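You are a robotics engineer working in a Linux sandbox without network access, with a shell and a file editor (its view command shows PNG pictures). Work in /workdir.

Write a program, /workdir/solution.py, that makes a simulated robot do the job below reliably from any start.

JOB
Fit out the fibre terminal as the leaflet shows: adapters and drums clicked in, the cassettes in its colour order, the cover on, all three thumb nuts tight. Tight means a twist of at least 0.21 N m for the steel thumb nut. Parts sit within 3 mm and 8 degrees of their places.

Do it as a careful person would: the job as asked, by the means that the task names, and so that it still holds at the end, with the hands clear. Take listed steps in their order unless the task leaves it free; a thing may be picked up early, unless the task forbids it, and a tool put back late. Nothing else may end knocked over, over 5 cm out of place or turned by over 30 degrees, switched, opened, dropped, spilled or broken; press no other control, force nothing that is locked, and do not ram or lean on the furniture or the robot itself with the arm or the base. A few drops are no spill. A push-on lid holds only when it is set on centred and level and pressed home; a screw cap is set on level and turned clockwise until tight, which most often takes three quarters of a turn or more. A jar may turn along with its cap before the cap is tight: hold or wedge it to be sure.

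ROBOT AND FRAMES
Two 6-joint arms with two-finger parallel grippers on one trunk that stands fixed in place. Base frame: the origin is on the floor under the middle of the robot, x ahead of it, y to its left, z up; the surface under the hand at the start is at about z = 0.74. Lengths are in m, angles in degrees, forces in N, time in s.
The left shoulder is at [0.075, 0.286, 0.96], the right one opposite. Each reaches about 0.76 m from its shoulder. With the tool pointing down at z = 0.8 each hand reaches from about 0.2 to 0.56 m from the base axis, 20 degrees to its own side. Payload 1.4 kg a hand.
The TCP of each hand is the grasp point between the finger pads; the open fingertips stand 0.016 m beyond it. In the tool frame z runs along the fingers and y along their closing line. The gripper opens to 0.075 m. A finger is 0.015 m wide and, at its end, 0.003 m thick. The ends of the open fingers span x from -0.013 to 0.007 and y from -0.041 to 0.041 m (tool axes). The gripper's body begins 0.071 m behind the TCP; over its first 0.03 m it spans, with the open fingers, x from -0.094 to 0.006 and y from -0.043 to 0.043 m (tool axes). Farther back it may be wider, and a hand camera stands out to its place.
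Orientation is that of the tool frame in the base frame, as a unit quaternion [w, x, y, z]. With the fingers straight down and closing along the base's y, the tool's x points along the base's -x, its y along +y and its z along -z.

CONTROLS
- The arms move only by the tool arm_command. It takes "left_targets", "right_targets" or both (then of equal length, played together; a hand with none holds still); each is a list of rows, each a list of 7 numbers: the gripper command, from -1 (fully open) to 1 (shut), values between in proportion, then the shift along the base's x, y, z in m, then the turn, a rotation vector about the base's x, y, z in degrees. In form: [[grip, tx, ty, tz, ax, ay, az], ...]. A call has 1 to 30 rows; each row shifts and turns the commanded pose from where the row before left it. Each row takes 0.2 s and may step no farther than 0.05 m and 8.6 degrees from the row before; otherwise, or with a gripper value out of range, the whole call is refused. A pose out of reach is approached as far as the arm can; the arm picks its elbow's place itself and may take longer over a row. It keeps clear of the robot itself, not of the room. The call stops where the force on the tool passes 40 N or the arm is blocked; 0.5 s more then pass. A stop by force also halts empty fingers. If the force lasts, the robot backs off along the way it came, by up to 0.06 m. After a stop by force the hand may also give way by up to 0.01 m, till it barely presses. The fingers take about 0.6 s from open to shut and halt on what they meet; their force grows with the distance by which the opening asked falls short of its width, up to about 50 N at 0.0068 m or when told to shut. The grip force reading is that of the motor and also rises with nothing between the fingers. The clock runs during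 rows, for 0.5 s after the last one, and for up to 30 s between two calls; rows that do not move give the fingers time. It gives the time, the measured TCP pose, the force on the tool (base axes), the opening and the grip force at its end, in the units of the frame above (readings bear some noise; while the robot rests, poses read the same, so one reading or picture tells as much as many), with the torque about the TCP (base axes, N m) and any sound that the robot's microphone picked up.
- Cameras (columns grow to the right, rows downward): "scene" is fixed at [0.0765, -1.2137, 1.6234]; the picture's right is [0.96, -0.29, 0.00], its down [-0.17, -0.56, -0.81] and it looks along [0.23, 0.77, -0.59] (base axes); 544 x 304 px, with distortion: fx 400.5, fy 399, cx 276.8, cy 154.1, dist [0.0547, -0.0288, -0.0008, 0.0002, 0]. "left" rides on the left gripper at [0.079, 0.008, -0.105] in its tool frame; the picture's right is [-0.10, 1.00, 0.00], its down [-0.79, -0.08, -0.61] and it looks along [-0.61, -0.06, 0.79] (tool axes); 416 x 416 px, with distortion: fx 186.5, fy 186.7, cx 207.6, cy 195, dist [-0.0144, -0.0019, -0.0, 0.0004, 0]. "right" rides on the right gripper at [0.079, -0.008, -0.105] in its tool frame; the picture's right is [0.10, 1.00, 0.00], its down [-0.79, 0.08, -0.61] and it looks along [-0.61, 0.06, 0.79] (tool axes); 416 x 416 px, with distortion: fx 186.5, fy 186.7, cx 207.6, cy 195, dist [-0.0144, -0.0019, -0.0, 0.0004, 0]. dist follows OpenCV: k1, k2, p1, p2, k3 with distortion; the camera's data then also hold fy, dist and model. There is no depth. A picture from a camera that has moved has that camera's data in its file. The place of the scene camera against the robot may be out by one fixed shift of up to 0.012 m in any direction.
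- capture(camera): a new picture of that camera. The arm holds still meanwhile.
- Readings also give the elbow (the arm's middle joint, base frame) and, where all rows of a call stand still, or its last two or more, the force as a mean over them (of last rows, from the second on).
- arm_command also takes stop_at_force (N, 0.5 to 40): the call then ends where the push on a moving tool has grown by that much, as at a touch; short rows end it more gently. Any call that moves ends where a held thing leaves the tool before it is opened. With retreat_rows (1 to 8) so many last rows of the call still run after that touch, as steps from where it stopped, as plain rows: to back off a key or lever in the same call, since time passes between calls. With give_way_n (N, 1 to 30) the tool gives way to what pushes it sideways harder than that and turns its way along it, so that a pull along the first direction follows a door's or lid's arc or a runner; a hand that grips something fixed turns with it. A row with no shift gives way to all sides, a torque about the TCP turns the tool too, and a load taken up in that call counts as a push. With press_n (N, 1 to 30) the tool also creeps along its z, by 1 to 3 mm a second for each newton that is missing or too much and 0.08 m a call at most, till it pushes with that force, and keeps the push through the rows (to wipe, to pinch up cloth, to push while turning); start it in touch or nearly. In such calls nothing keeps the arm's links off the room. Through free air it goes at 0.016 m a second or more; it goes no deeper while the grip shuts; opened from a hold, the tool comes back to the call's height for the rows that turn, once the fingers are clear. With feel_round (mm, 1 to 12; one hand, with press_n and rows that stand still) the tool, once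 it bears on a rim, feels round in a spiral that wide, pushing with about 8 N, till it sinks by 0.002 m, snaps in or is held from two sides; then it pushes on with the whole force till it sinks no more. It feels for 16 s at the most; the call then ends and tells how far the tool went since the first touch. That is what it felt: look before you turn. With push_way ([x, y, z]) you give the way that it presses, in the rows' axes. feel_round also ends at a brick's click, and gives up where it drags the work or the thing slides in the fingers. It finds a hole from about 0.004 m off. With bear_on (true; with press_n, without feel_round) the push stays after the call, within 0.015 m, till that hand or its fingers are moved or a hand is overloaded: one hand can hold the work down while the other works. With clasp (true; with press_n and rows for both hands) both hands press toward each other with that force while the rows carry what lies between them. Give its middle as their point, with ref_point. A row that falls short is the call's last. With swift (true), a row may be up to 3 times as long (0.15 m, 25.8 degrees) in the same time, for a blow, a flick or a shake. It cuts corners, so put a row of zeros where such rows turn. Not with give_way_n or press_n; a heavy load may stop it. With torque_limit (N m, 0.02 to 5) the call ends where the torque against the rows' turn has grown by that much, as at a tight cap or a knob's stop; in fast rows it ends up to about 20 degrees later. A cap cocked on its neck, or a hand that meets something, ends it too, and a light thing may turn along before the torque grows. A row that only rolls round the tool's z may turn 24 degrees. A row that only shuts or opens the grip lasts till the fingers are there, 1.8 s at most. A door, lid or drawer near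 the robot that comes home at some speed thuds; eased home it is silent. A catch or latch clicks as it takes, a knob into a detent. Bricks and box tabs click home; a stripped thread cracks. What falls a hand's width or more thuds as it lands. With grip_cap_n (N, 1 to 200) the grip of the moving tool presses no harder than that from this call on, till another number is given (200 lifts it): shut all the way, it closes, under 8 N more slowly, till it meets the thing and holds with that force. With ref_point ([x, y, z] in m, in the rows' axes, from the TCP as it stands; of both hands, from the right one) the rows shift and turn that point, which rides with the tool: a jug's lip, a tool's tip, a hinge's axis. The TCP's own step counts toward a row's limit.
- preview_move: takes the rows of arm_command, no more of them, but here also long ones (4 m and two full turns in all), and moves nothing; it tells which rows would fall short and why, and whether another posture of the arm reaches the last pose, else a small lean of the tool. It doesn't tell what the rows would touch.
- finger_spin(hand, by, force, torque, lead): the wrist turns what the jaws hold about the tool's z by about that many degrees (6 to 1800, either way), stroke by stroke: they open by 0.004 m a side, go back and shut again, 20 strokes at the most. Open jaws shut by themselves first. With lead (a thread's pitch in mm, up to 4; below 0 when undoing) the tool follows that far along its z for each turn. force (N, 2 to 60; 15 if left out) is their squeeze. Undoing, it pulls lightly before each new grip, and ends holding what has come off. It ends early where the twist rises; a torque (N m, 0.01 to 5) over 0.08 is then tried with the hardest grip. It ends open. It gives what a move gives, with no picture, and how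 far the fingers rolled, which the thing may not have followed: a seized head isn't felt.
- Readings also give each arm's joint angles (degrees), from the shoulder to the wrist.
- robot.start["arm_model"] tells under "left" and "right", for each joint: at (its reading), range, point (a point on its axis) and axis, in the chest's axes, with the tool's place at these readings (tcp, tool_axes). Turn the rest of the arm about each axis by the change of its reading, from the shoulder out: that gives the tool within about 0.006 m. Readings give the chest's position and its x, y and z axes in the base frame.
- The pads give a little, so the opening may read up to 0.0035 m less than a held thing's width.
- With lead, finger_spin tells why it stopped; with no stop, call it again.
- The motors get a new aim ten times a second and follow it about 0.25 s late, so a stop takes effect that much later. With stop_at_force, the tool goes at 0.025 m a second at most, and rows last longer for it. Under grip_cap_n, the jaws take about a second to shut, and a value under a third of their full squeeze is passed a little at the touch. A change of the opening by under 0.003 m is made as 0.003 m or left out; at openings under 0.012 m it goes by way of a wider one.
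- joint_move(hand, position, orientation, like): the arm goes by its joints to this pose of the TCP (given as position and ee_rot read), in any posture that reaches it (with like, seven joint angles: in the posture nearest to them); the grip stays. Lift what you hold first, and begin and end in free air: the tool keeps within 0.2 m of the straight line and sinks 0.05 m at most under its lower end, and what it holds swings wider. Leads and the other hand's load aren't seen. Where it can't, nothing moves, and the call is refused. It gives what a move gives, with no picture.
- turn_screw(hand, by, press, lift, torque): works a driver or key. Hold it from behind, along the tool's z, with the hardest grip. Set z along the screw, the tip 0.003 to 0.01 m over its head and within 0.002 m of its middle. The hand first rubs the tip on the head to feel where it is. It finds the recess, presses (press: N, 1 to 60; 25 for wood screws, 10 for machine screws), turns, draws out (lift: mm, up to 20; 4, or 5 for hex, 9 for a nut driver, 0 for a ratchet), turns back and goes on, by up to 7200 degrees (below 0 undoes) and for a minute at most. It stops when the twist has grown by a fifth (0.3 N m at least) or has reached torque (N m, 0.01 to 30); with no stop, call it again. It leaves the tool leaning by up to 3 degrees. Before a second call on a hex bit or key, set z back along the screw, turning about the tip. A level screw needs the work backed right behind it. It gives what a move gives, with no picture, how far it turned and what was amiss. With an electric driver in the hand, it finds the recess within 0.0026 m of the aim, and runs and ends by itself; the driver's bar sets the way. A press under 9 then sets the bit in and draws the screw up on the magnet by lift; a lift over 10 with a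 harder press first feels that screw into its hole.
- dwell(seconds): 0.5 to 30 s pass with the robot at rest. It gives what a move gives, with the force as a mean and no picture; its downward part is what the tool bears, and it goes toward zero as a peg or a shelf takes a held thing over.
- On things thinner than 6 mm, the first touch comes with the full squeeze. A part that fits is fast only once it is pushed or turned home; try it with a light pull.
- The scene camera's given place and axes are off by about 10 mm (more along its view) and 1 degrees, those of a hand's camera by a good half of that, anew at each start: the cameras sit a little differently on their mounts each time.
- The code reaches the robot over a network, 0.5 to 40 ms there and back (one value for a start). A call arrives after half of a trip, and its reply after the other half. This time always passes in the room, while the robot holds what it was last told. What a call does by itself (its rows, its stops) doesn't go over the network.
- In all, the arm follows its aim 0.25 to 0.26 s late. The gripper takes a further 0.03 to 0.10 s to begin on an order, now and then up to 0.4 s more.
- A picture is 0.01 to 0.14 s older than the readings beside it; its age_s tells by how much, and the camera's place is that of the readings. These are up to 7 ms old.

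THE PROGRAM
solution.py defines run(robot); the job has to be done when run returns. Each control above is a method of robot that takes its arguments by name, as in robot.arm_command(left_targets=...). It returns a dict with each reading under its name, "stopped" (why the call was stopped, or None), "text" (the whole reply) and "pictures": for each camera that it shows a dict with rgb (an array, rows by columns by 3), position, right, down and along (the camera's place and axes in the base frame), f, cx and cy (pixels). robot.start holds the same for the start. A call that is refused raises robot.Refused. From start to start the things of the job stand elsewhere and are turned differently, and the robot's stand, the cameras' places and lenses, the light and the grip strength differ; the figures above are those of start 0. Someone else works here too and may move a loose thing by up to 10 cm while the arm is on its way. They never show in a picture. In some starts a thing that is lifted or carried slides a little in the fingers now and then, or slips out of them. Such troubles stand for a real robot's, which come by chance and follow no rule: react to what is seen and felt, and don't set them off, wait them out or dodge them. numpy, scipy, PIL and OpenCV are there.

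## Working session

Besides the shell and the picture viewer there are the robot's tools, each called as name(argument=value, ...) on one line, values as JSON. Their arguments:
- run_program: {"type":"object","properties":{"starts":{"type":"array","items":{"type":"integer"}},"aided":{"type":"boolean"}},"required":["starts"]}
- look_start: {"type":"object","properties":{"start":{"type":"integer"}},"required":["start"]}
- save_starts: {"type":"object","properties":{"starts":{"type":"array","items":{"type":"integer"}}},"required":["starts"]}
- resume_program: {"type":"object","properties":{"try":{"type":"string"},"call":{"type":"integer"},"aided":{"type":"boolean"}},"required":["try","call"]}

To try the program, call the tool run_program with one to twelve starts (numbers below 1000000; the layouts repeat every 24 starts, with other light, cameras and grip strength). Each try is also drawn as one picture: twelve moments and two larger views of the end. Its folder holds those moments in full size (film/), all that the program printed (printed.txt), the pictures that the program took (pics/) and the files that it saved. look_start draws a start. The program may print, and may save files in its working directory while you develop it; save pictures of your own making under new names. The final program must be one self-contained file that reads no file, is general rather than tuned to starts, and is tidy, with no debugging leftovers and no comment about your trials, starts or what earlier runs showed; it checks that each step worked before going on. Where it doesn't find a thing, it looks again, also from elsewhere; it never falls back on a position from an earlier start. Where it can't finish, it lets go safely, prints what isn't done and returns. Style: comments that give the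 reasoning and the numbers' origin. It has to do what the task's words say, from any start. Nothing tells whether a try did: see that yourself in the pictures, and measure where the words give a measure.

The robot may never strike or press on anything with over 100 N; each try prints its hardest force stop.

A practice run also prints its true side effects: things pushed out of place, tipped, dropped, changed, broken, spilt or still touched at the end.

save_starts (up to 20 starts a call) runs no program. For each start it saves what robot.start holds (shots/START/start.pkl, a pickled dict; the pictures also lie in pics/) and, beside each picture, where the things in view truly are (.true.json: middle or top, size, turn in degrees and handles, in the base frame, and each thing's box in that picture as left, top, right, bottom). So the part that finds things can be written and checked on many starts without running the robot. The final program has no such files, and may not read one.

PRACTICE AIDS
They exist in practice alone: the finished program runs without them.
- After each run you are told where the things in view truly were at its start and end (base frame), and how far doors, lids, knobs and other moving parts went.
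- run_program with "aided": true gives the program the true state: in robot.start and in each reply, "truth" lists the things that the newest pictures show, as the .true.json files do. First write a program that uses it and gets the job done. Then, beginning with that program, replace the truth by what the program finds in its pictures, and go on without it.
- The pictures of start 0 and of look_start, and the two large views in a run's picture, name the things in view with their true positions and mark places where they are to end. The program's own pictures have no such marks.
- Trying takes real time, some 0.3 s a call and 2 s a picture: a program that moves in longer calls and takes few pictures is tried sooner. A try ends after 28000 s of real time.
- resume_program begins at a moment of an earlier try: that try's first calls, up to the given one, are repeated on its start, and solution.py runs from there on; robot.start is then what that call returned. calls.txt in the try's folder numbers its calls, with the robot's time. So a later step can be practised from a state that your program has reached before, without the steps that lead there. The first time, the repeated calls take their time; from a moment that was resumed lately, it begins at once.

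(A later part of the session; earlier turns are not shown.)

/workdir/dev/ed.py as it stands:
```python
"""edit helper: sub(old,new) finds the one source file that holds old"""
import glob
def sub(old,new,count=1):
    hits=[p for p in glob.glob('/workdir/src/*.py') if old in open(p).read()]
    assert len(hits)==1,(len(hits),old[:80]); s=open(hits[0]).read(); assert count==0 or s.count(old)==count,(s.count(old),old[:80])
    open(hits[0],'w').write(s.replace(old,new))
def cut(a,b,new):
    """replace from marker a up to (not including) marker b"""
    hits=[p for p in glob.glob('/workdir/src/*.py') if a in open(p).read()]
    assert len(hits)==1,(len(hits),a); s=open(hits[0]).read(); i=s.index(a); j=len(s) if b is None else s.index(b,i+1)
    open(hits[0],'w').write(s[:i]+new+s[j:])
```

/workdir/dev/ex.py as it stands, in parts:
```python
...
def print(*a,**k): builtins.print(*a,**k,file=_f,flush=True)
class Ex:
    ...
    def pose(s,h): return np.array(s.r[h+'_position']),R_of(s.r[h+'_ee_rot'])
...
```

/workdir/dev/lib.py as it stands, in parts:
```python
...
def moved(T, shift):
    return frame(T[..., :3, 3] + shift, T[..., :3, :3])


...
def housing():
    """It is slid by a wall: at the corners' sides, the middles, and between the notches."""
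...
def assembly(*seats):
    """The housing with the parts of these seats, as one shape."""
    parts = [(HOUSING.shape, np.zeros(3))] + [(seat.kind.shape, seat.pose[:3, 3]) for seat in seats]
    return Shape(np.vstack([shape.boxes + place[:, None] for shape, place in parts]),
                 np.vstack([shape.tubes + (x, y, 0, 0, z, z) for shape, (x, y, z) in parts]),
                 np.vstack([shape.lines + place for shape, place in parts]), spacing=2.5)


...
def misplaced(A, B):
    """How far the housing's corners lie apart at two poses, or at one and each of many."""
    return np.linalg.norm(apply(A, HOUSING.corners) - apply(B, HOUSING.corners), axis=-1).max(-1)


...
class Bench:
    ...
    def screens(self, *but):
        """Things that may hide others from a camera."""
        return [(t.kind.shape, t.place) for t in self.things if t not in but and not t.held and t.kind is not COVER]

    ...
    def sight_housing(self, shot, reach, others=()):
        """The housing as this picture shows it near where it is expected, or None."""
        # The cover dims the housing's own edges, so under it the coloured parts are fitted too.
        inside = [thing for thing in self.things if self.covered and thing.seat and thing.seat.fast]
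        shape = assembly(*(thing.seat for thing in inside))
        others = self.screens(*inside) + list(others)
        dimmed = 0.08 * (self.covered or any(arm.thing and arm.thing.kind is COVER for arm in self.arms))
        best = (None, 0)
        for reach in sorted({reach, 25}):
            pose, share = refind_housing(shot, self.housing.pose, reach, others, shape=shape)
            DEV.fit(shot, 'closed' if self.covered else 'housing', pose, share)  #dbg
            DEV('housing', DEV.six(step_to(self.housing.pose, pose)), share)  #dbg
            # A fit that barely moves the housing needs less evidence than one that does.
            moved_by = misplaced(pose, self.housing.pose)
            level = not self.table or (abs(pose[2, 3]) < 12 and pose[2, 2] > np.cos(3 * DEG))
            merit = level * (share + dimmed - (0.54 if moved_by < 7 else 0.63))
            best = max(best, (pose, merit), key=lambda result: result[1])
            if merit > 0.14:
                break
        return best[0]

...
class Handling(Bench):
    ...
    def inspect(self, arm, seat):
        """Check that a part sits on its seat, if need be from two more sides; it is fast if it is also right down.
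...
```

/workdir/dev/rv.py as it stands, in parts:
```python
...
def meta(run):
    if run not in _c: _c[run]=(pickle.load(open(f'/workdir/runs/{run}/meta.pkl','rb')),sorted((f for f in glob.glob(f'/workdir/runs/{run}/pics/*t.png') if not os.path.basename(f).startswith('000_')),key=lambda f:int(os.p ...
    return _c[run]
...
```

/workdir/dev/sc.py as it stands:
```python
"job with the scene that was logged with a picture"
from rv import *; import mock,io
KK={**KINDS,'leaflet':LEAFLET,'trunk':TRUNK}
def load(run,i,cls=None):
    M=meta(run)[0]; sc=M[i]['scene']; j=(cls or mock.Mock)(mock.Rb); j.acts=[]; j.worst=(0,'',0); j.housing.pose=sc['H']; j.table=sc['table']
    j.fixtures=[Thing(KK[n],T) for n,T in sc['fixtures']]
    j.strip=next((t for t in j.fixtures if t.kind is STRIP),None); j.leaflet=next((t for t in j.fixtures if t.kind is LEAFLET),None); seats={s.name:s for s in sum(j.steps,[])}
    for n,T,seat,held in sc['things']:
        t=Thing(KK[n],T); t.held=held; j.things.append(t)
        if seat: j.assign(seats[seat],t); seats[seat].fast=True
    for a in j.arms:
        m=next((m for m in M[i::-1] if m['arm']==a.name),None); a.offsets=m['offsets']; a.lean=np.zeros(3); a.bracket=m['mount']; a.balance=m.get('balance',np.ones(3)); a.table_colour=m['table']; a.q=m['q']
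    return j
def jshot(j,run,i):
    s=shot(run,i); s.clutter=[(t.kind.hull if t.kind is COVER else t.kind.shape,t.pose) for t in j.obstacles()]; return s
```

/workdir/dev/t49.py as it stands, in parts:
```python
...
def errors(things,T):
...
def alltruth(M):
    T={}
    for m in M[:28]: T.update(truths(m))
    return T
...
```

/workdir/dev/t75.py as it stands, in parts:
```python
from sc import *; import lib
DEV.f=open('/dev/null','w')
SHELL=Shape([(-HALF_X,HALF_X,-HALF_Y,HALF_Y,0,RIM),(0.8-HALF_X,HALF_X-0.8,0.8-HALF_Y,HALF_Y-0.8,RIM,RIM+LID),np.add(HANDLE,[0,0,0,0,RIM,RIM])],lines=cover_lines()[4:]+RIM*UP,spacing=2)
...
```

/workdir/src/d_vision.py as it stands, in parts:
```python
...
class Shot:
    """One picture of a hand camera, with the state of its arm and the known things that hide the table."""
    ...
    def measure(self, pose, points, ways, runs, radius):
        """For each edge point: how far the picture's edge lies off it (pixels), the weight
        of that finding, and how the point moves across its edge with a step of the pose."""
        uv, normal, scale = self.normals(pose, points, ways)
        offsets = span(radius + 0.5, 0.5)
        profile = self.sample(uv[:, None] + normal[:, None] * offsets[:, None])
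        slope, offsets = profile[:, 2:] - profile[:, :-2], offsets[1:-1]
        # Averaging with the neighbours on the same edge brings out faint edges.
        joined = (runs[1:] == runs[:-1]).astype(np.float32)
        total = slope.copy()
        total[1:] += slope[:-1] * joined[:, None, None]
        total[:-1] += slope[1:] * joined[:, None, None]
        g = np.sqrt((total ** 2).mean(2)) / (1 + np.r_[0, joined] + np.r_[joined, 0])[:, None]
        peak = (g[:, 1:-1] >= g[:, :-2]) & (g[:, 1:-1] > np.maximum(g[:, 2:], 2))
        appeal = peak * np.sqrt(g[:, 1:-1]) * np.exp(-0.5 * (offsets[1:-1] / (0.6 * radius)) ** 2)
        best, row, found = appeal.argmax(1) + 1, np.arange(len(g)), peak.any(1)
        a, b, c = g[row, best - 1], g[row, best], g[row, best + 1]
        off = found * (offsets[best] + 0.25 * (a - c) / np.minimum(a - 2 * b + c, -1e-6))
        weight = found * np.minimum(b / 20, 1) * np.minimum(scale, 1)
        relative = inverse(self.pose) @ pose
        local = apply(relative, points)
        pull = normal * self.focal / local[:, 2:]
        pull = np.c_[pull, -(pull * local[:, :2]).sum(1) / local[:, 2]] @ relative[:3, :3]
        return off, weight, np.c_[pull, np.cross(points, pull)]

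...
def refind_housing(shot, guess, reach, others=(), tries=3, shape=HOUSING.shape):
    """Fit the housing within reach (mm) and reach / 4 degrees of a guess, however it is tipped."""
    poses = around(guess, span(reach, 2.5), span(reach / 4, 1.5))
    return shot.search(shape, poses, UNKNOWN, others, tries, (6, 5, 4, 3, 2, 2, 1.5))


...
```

```bash
cd /workdir/dev; export OMP_NUM_THREADS=1; cat > t78.py <<'EOF'
from sc import *; import lib,inspect,textwrap
DEV.f=open('/dev/null','w')
src=textwrap.dedent(inspect.getsource(Shot.measure)).replace('g[:, 2:], 2)','g[:, 2:], self.faint)').replace('np.minimum(b / 20, 1)','np.minimum(b / self.full, 1)'); exec(src,lib.__dict__); Shot.measure=lib.measure
rng=np.random.default_rng(0); out=collections.defaultdict(list) if 0 else {}
C={'025_start317':[234,232,235,236,237,238,240,243,247,251,267],'025_start316':[214,223,316,317,319],'024_start304':[226,249,227],'024_start308':[222,285,223],'024_start305':[262],'024_start307':[199]}
for run,I in C.items():
    for i in I:
        j=load(run,i,Job); s=jshot(j,run,i); H=j.housing.pose
        inside=[t for t in j.things if t.seat and not(t.kind is NUT and t.seat.pose[2,3]>60)]; shape=assembly(*(t.seat for t in inside)); others=j.screens(*inside)+[(t.kind.shape,t.pose) for t in j.things if t.held]
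        line=''; G=[moved(H,[45*np.cos(w),45*np.sin(w),0]) for w in rng.uniform(0,6.28,2)]
        for s.faint,s.full in((2,20),(1,20),(1,5),(.5,5)):
            p,share=refind_housing(s,H,15,others,shape=shape); F=max(refind_housing(s,g,15,others,shape=shape)[1] for g in G)
            line+=f' | {share:.2f} f{F:.2f} d{misplaced(p,H):4.1f}'
        print(run[-3:],i,'H' if any(t.held and t.kind is COVER for t in j.things) else ' ',line)
EOF
python t78.py
```

```text
317 234 H  | 0.45 f0.28 d 2.1 | 0.58 f0.42 d 2.1 | 0.58 f0.41 d 2.0 | 0.64 f0.53 d 2.0
317 232 H  | 0.53 f0.22 d 4.8 | 0.63 f0.37 d 4.8 | 0.64 f0.35 d 4.9 | 0.67 f0.50 d 4.9
317 235    | 0.45 f0.19 d 2.2 | 0.52 f0.32 d 1.8 | 0.54 f0.33 d 2.3 | 0.57 f0.49 d 2.4
317 236    | 0.46 f0.26 d 2.2 | 0.54 f0.38 d 2.2 | 0.54 f0.40 d 2.3 | 0.58 f0.51 d 2.4
317 237    | 0.38 f0.21 d 2.8 | 0.49 f0.35 d 2.8 | 0.49 f0.35 d 3.0 | 0.55 f0.49 d 2.9
317 238    | 0.49 f0.28 d 1.3 | 0.56 f0.39 d 1.4 | 0.57 f0.41 d 1.2 | 0.60 f0.50 d 1.2
317 240    | 0.51 f0.32 d 4.8 | 0.57 f0.42 d 4.8 | 0.58 f0.41 d 5.4 | 0.61 f0.50 d 5.4
317 243    | 0.48 f0.32 d 5.7 | 0.56 f0.43 d 5.3 | 0.55 f0.45 d 4.5 | 0.58 f0.53 d 4.4
317 247    | 0.47 f0.28 d 3.3 | 0.54 f0.41 d 3.3 | 0.54 f0.40 d 3.3 | 0.59 f0.50 d 3.3
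317 251    | 0.54 f0.31 d 3.3 | 0.61 f0.42 d 3.4 | 0.62 f0.42 d 3.6 | 0.66 f0.50 d 3.6
317 267    | 0.50 f0.27 d 2.2 | 0.56 f0.40 d 2.2 | 0.56 f0.38 d 2.2 | 0.59 f0.49 d 2.2
316 214 H  | 0.45 f0.22 d 3.3 | 0.55 f0.37 d 3.6 | 0.57 f0.35 d 3.4 | 0.61 f0.51 d 3.4
316 223 H  | 0.48 f0.19 d 2.1 | 0.58 f0.36 d 2.0 | 0.58 f0.37 d 1.9 | 0.63 f0.53 d 2.0
316 316    | 0.43 f0.27 d 6.5 | 0.50 f0.41 d 2.6 | 0.53 f0.41 d 0.5 | 0.58 f0.54 d 0.4
316 317    | 0.43 f0.30 d 4.5 | 0.51 f0.44 d 3.9 | 0.55 f0.44 d 1.2 | 0.58 f0.54 d 1.1
316 319    | 0.43 f0.29 d 6.8 | 0.52 f0.42 d 3.4 | 0.53 f0.42 d 6.0 | 0.56 f0.54 d 6.0
304 226 H  | 0.46 f0.22 d 3.4 | 0.56 f0.36 d 3.4 | 0.57 f0.36 d 3.4 | 0.62 f0.49 d 3.4
304 249    | 0.43 f0.21 d 2.6 | 0.49 f0.30 d 2.5 | 0.58 f0.31 d 7.3 | 0.62 f0.42 d 7.3
304 227    | 0.51 f0.22 d 3.3 | 0.59 f0.35 d 3.3 | 0.60 f0.37 d 3.4 | 0.63 f0.52 d 3.4
308 222 H  | 0.47 f0.20 d 1.7 | 0.54 f0.29 d 1.6 | 0.56 f0.29 d 1.5 | 0.61 f0.42 d 1.4
308 285    | 0.50 f0.27 d11.9 | 0.58 f0.41 d11.9 | 0.58 f0.42 d12.1 | 0.63 f0.53 d12.1
308 223    | 0.48 f0.28 d 4.6 | 0.55 f0.35 d 4.6 | 0.56 f0.34 d 5.5 | 0.60 f0.44 d 5.4
305 262 H  | 0.51 f0.20 d 2.8 | 0.59 f0.30 d 2.8 | 0.61 f0.31 d 2.8 | 0.67 f0.46 d 2.8
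307 199 H  | 0.59 f0.33 d 1.2 | 0.68 f0.41 d 1.2 | 0.68 f0.44 d 1.3 | 0.71 f0.51 d 1.3
```

```bash
cd /workdir/dev; export OMP_NUM_THREADS=1; grep -h "INSPECT cover" ../runs/02[245]_start*/log.txt | awk '{print $NF}' | sort -n | tr '\n' ' '; echo; grep -h "INSPECT.*nut" ../runs/02[45]_start*/log.txt | awk '{print $NF}' | sort -n | head -12 | tr '\n' ' '; echo;  grep -h "INSPECT" ../runs/02[45]_start*/log.txt | awk '$NF<0.6' | sed -E 's/ +/ /g' | cut -c1-100
cat > /tmp/e.py <<'EOF'
from ed import *
sub('''        inside = [thing for thing in self.things if self.covered and thing.seat and thing.seat.fast]
''','''        # In milky reflections as few as 0.4 of all edges are then found, and 0.3 by chance.
        dimmed = 0.16 * (self.covered or any(thing.held and thing.kind is COVER for thing in self.things))
        inside = [thing for thing in self.things if dimmed and thing.seat and (thing.seat.fast or thing.kind is COVER)]
''')
sub('''        dimmed = 0.08 * (self.covered or any(arm.thing and arm.thing.kind is COVER for arm in self.arms))
''','')
sub('''            if merit > 0.14:
''','''            if merit > 0.14 + dimmed / 2:
''')
EOF
PYTHONPATH=. python /tmp/e.py; ../build; ./lg 025_start318 560 905 "PLAN|TROUBLE|raked|refind"
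```

```text
0.72 0.74 0.78 0.79 0.79 0.8 0.8 0.8 0.81 0.82 0.82 0.83 0.83 0.83 0.86 0.89 0.89 0.89 0.92 0.92 0.93 0.98 
0.6 0.6 0.66 0.67 0.68 0.68 0.68 0.68 0.68 0.69 0.7 0.7 
[711s c494 p97] INSPECT blue cassette [-0.3 0.6 -0.7 0.2 0.1 -0.1] 0.56
[1460s c974 p177] INSPECT capsule [0.1 0. 0.7 0.4 1.2 0. ] 0.54
[580s c371 p75] PLAN fit splitter left 35 3.36 3.72
[587s c374 p76] refind splitter [0.7 1.9 0 0 0 -0.1] 0.99
[595s c378 p77] refind splitter [-1.6 0.3 0 0 0 -0.2] 0.95
[626s c408 p82] PLAN fit blue cassette left 8 0.52 1.67
[632s c411 p83] refind blue cassette [-1.1 1 0 0 0 -0.3] 0.82
[639s c415 p84] refind blue cassette [-1.3 -0.2 0 0 0 -0.1] 0.75
[675s c447 p89] PLAN fit orange cassette left 35 4.38 5.62
[680s c450 p90] refind orange cassette [7.8 -4 0 0 0 0.9] 0.79
[688s c454 p91] refind orange cassette [0.6 -2.1 0 0 0 0] 0.83
[688s c454 p91] TROUBLE the orange cassette cannot be taken as planned
[688s c454 p91] PLAN stage orange cassette left 35 [671 182 23 0 0] -> [563 225 -45 0 0] 13.8
[692s c458 p92] refind orange cassette [-8.7 3.7 0 0 0 -0.2] 0.74
[699s c462 p93] refind orange cassette [-5.4 1 0 0 0 -0.1] 0.82
[720s c481 p96] refind orange cassette [-8.7 0.6 0 0 0 2.4] 0.65
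[720s c481 p96] PLAN fit orange cassette left 8 0.9 3.69
[726s c484 p97] refind orange cassette [19.7 -0.8 0 0 0 -0.2] 0.86
[735s c490 p98] refind orange cassette [7.2 6.1 0 0 0 0] 0.66
[735s c490 p98] TROUBLE the orange cassette cannot be taken as planned
[735s c490 p98] PLAN fit orange cassette left 16 1.64 3.43
[740s c495 p99] refind orange cassette [-7.8 -4.3 0 0 0 0.3] 0.83
[748s c500 p100] refind orange cassette [-3.4 -1 0 0 0 0] 0.8
[786s c533 p105] PLAN rake green cassette left [784 356 -81 0 0] [-76.3 111.4 0] 122 4.22
[793s c536 p106] refind green cassette [3.5 5.7 0 0 0 0.4] 0.8
[807s c542 p106] raked green cassette [-76.3 111.4 0] [-4.4 -2.1 5.8 0.3 -1.2 -0.3]
[812s c546 p107] PLAN rake green cassette left [733 464 -81 0 0] [-37.4 -25 0] 138 1.7
[820s c550 p108] refind green cassette [-0.7 4.7 0 0 0 0.6] 0.83
[831s c555 p108] raked green cassette [-37.4 -25 0] [0.7 20.7 -2.8 -3.4 0.4 1.1]
[839s c560 p109] PLAN stage drum left 28 [644 422 0 0 0] -> [538 425 0 0 0] 5.49
[844s c564 p110] refind drum [5.9 -0.5 0 0 0 0] 0.84
[851s c569 p111] refind drum [-2.3 0 0 0 0 0] 0.9
[871s c590 p114] refind drum [-1.2 -0.5 0 0 0 0] 0.85
[871s c590 p114] PLAN rake green cassette left [707 442 -82 0 0] [-119.6 62.6 0] 146 -1.37
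[877s c593 p115] refind green cassette [-0.1 -2.5 0 0 0 0.8] 0.83
[891s c599 p115] raked green cassette [-119.6 62.6 0] [0.4 2.4 3.1 -0.7 1 0.3]
[897s c603 p116] TROUBLE the green cassette is out of reach
[900s c606 p117] TROUBLE the green cassette is out of reach
```

```bash
cd /workdir/dev; export OMP_NUM_THREADS=1; grep -E "fit_arms|table" ../runs/025_start318/log.txt | tail -2 | cut -c1-420; grep -E "housing" ../runs/025_start318/log.txt | head -20 | sed -E 's/ +/ /g' | cut -c1-100; cat > t79.py <<'EOF'
from sc import *; import t49
for r in sorted(glob.glob('/workdir/runs/02[45]_start*')):
    run=os.path.basename(r); M=meta(run)[0]
    if len(M)<40 or '309' in r: continue
    sc=next(m['scene'] for m in M[28:] if m['scene']['things']); print(run[-3:],t49.errors([('housing',sc['H'])]+[(n,T) for n,T,*_ in sc['things']],t49.alltruth(M)))
j=load('025_start318',116,Job); print(j.table,[(t.kind.name,DEV.xyw(t.pose)[:3].tolist()) for t in j.loose if t.pose[1,3]>200])
EOF
python t79.py
```

```text
[139s c91 p27] table [ 333 -647  973  553] strip [408 115  87   0   0] leaflet [882 -74 -92   0   0]
[1186s c699 p147] table [ 330 -647  970  547] strip [405 109  86   0   0] leaflet [882 -65 -92   0   0]
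[7s c5 p0] housing [-23.1 7.9 -3.8 0.3 -2. 2.7] 0.29
[26s c8 p1] housing [ 2.1 1.3 0.1 0.3 -0.1 0.1] 0.85
[30s c11 p2] housing [-0.1 2.2 -0.3 0.3 0.1 0.2] 0.83
[34s c14 p3] housing [-1.8 -0.3 -0.7 0. -0.1 0.2] 0.84
[40s c17 p4] housing [-0. 0.1 0.4 0. 0. 0.1] 0.84
[44s c21 p5] housing [-1.7 2.4 1.8 -0. 0. 0.1] 0.84
[49s c24 p6] housing [-3. 1.2 -0.5 -0.1 0.4 0.3] 0.82
[52s c27 p7] housing [-0.9 0.5 -1.1 0. -0.2 -0. ] 0.83
[64s c32 p8] housing [-16.9 -25.2 8.9 0.4 2.8 -1.7] 0.92
[69s c35 p9] housing [-5.1 -0.8 1.7 0.3 0.9 0.2] 0.85
[73s c38 p10] housing [ 1.7 1.4 0.6 0. 0.1 -0.1] 0.88
[78s c42 p11] housing [ 0.6 -0.3 -1.7 -0.3 0.1 -0. ] 0.89
[81s c45 p12] housing [ 0.6 -0.4 -1.1 -0.1 -0.1 0.1] 0.91
[84s c48 p13] housing [-2.3 -1.5 -0.3 0. 0.3 0.3] 0.91
[91s c51 p14] housing [-0.9 0.5 0.4 -0.2 0.4 0.4] 0.9
[96s c54 p15] housing [ 2.6 2.3 0.4 -0.2 0.2 -0.1] 0.88
[202s c112 p31] housing [ 0.3 0. -0.1 -0.1 0.3 0.2] 0.9
[207s c118 p32] housing [ 1.2 -0. -1. -0. 0. -0.1] 0.86
[211s c123 p33] housing [-0.1 -0.4 -0.5 -0. -0.1 0. ] 0.86
[223s c134 p34] housing [-0.6 -0.5 1.5 0. 0.1 0. ] 0.9
301 n16 shift [ 4.4 -2.8] turn 0.4 rms 1.7 max 3.3 housing [ 2.8 -0.5]
302 n18 shift [  3.8 -13.4] turn 2.0 rms 2.1 max 4.4 housing [ 2.6 -0.4]
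303 n17 shift [-12.7  -6.2] turn 1.3 rms 2.3 max 5.7 housing [ 3.6 -1.7]
304 n17 shift [ -5.7 -11.1] turn 1.7 rms 2.2 max 4.4 housing [ 1.1 -0.5]
305 n18 shift [ -7.6 -11.4] turn 1.6 rms 3.2 max 6.0 housing [ 1.2 -0.9]
306 n16 shift [-8.4  4.7] turn -0.9 rms 2.2 max 3.9 housing [ 3.  -1.3]
307 n17 shift [-9.6 -3.5] turn 0.5 rms 2.5 max 4.6 housing [3.2 0.3]
308 n18 shift [ 8.7 -2.1] turn 0.8 rms 2.3 max 4.6 housing [ 3.3 -1.6]
310 n17 shift [12.4 -8. ] turn 1.0 rms 2.5 max 4.8 housing [ 2.2 -1.8]
312 n17 shift [-7.   9.4] turn -1.1 rms 3.3 max 9.5 housing [ 2.9 -2.4]
313 n16 shift [-6.7 -7.7] turn 1.3 rms 3.2 max 6.6 housing [1.6 0. ]
314 n18 shift [ -3.9 -11.6] turn 1.1 rms 2.5 max 3.8 housing [ 3.  -0.7]
315 n18 shift [-12.7  -0.3] turn 0.4 rms 2.1 max 4.8 housing [ 2.6 -0.8]
316 n20 shift [-7.3  5.9] turn 0.0 rms 3.1 max 5.3 housing [ 2.8 -1.6]
317 n16 shift [-7.6  0.8] turn -0.2 rms 2.4 max 4.0 housing [ 2.6 -0.9]
318 n11 shift [  8.6 -23.4] turn 3.4 rms 2.8 max 4.1 housing [0.4 1.9]
319 n16 shift [-4.   4.7] turn -0.4 rms 2.3 max 5.7 housing [ 2.4 -1.7]
320 n18 shift [-13.1   4.3] turn -0.1 rms 2.6 max 3.9 housing [ 3.7 -0.7]
321 n17 shift [-4.1  2.3] turn 0.2 rms 3.3 max 6.9 housing [ 1.5 -1. ]
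322 n19 shift [-8.7  7.2] turn -0.8 rms 2.8 max 4.8 housing [ 2.2 -1.1]
323 n16 shift [-8.2 -0.7] turn 0.3 rms 2.6 max 4.7 housing [2.3 0.3]
324 n18 shift [ -8.5 -12.5] turn 1.9 rms 2.5 max 5.5 housing [ 3.  -0.4]
[[np.int64(333), np.int64(-647)], [np.int64(973), np.int64(553)]] [('brown cassette', [665, 325, 64]), ('drum', [536, 424, 0]), ('drum', [789, 225, 0])]
```

```bash
cd /workdir; ls; wc -l src/*
```

```text
build
dev
final.py
pics
runs
shots
solution.py
src
src_ctx3
start0
v
   193 src/a_base.py
   113 src/b_shapes.py
   265 src/c_parts.py
   495 src/d_vision.py
   237 src/e_arm.py
   442 src/f_bench.py
   559 src/g_hands.py
   612 src/h_plan.py
  2916 total
```

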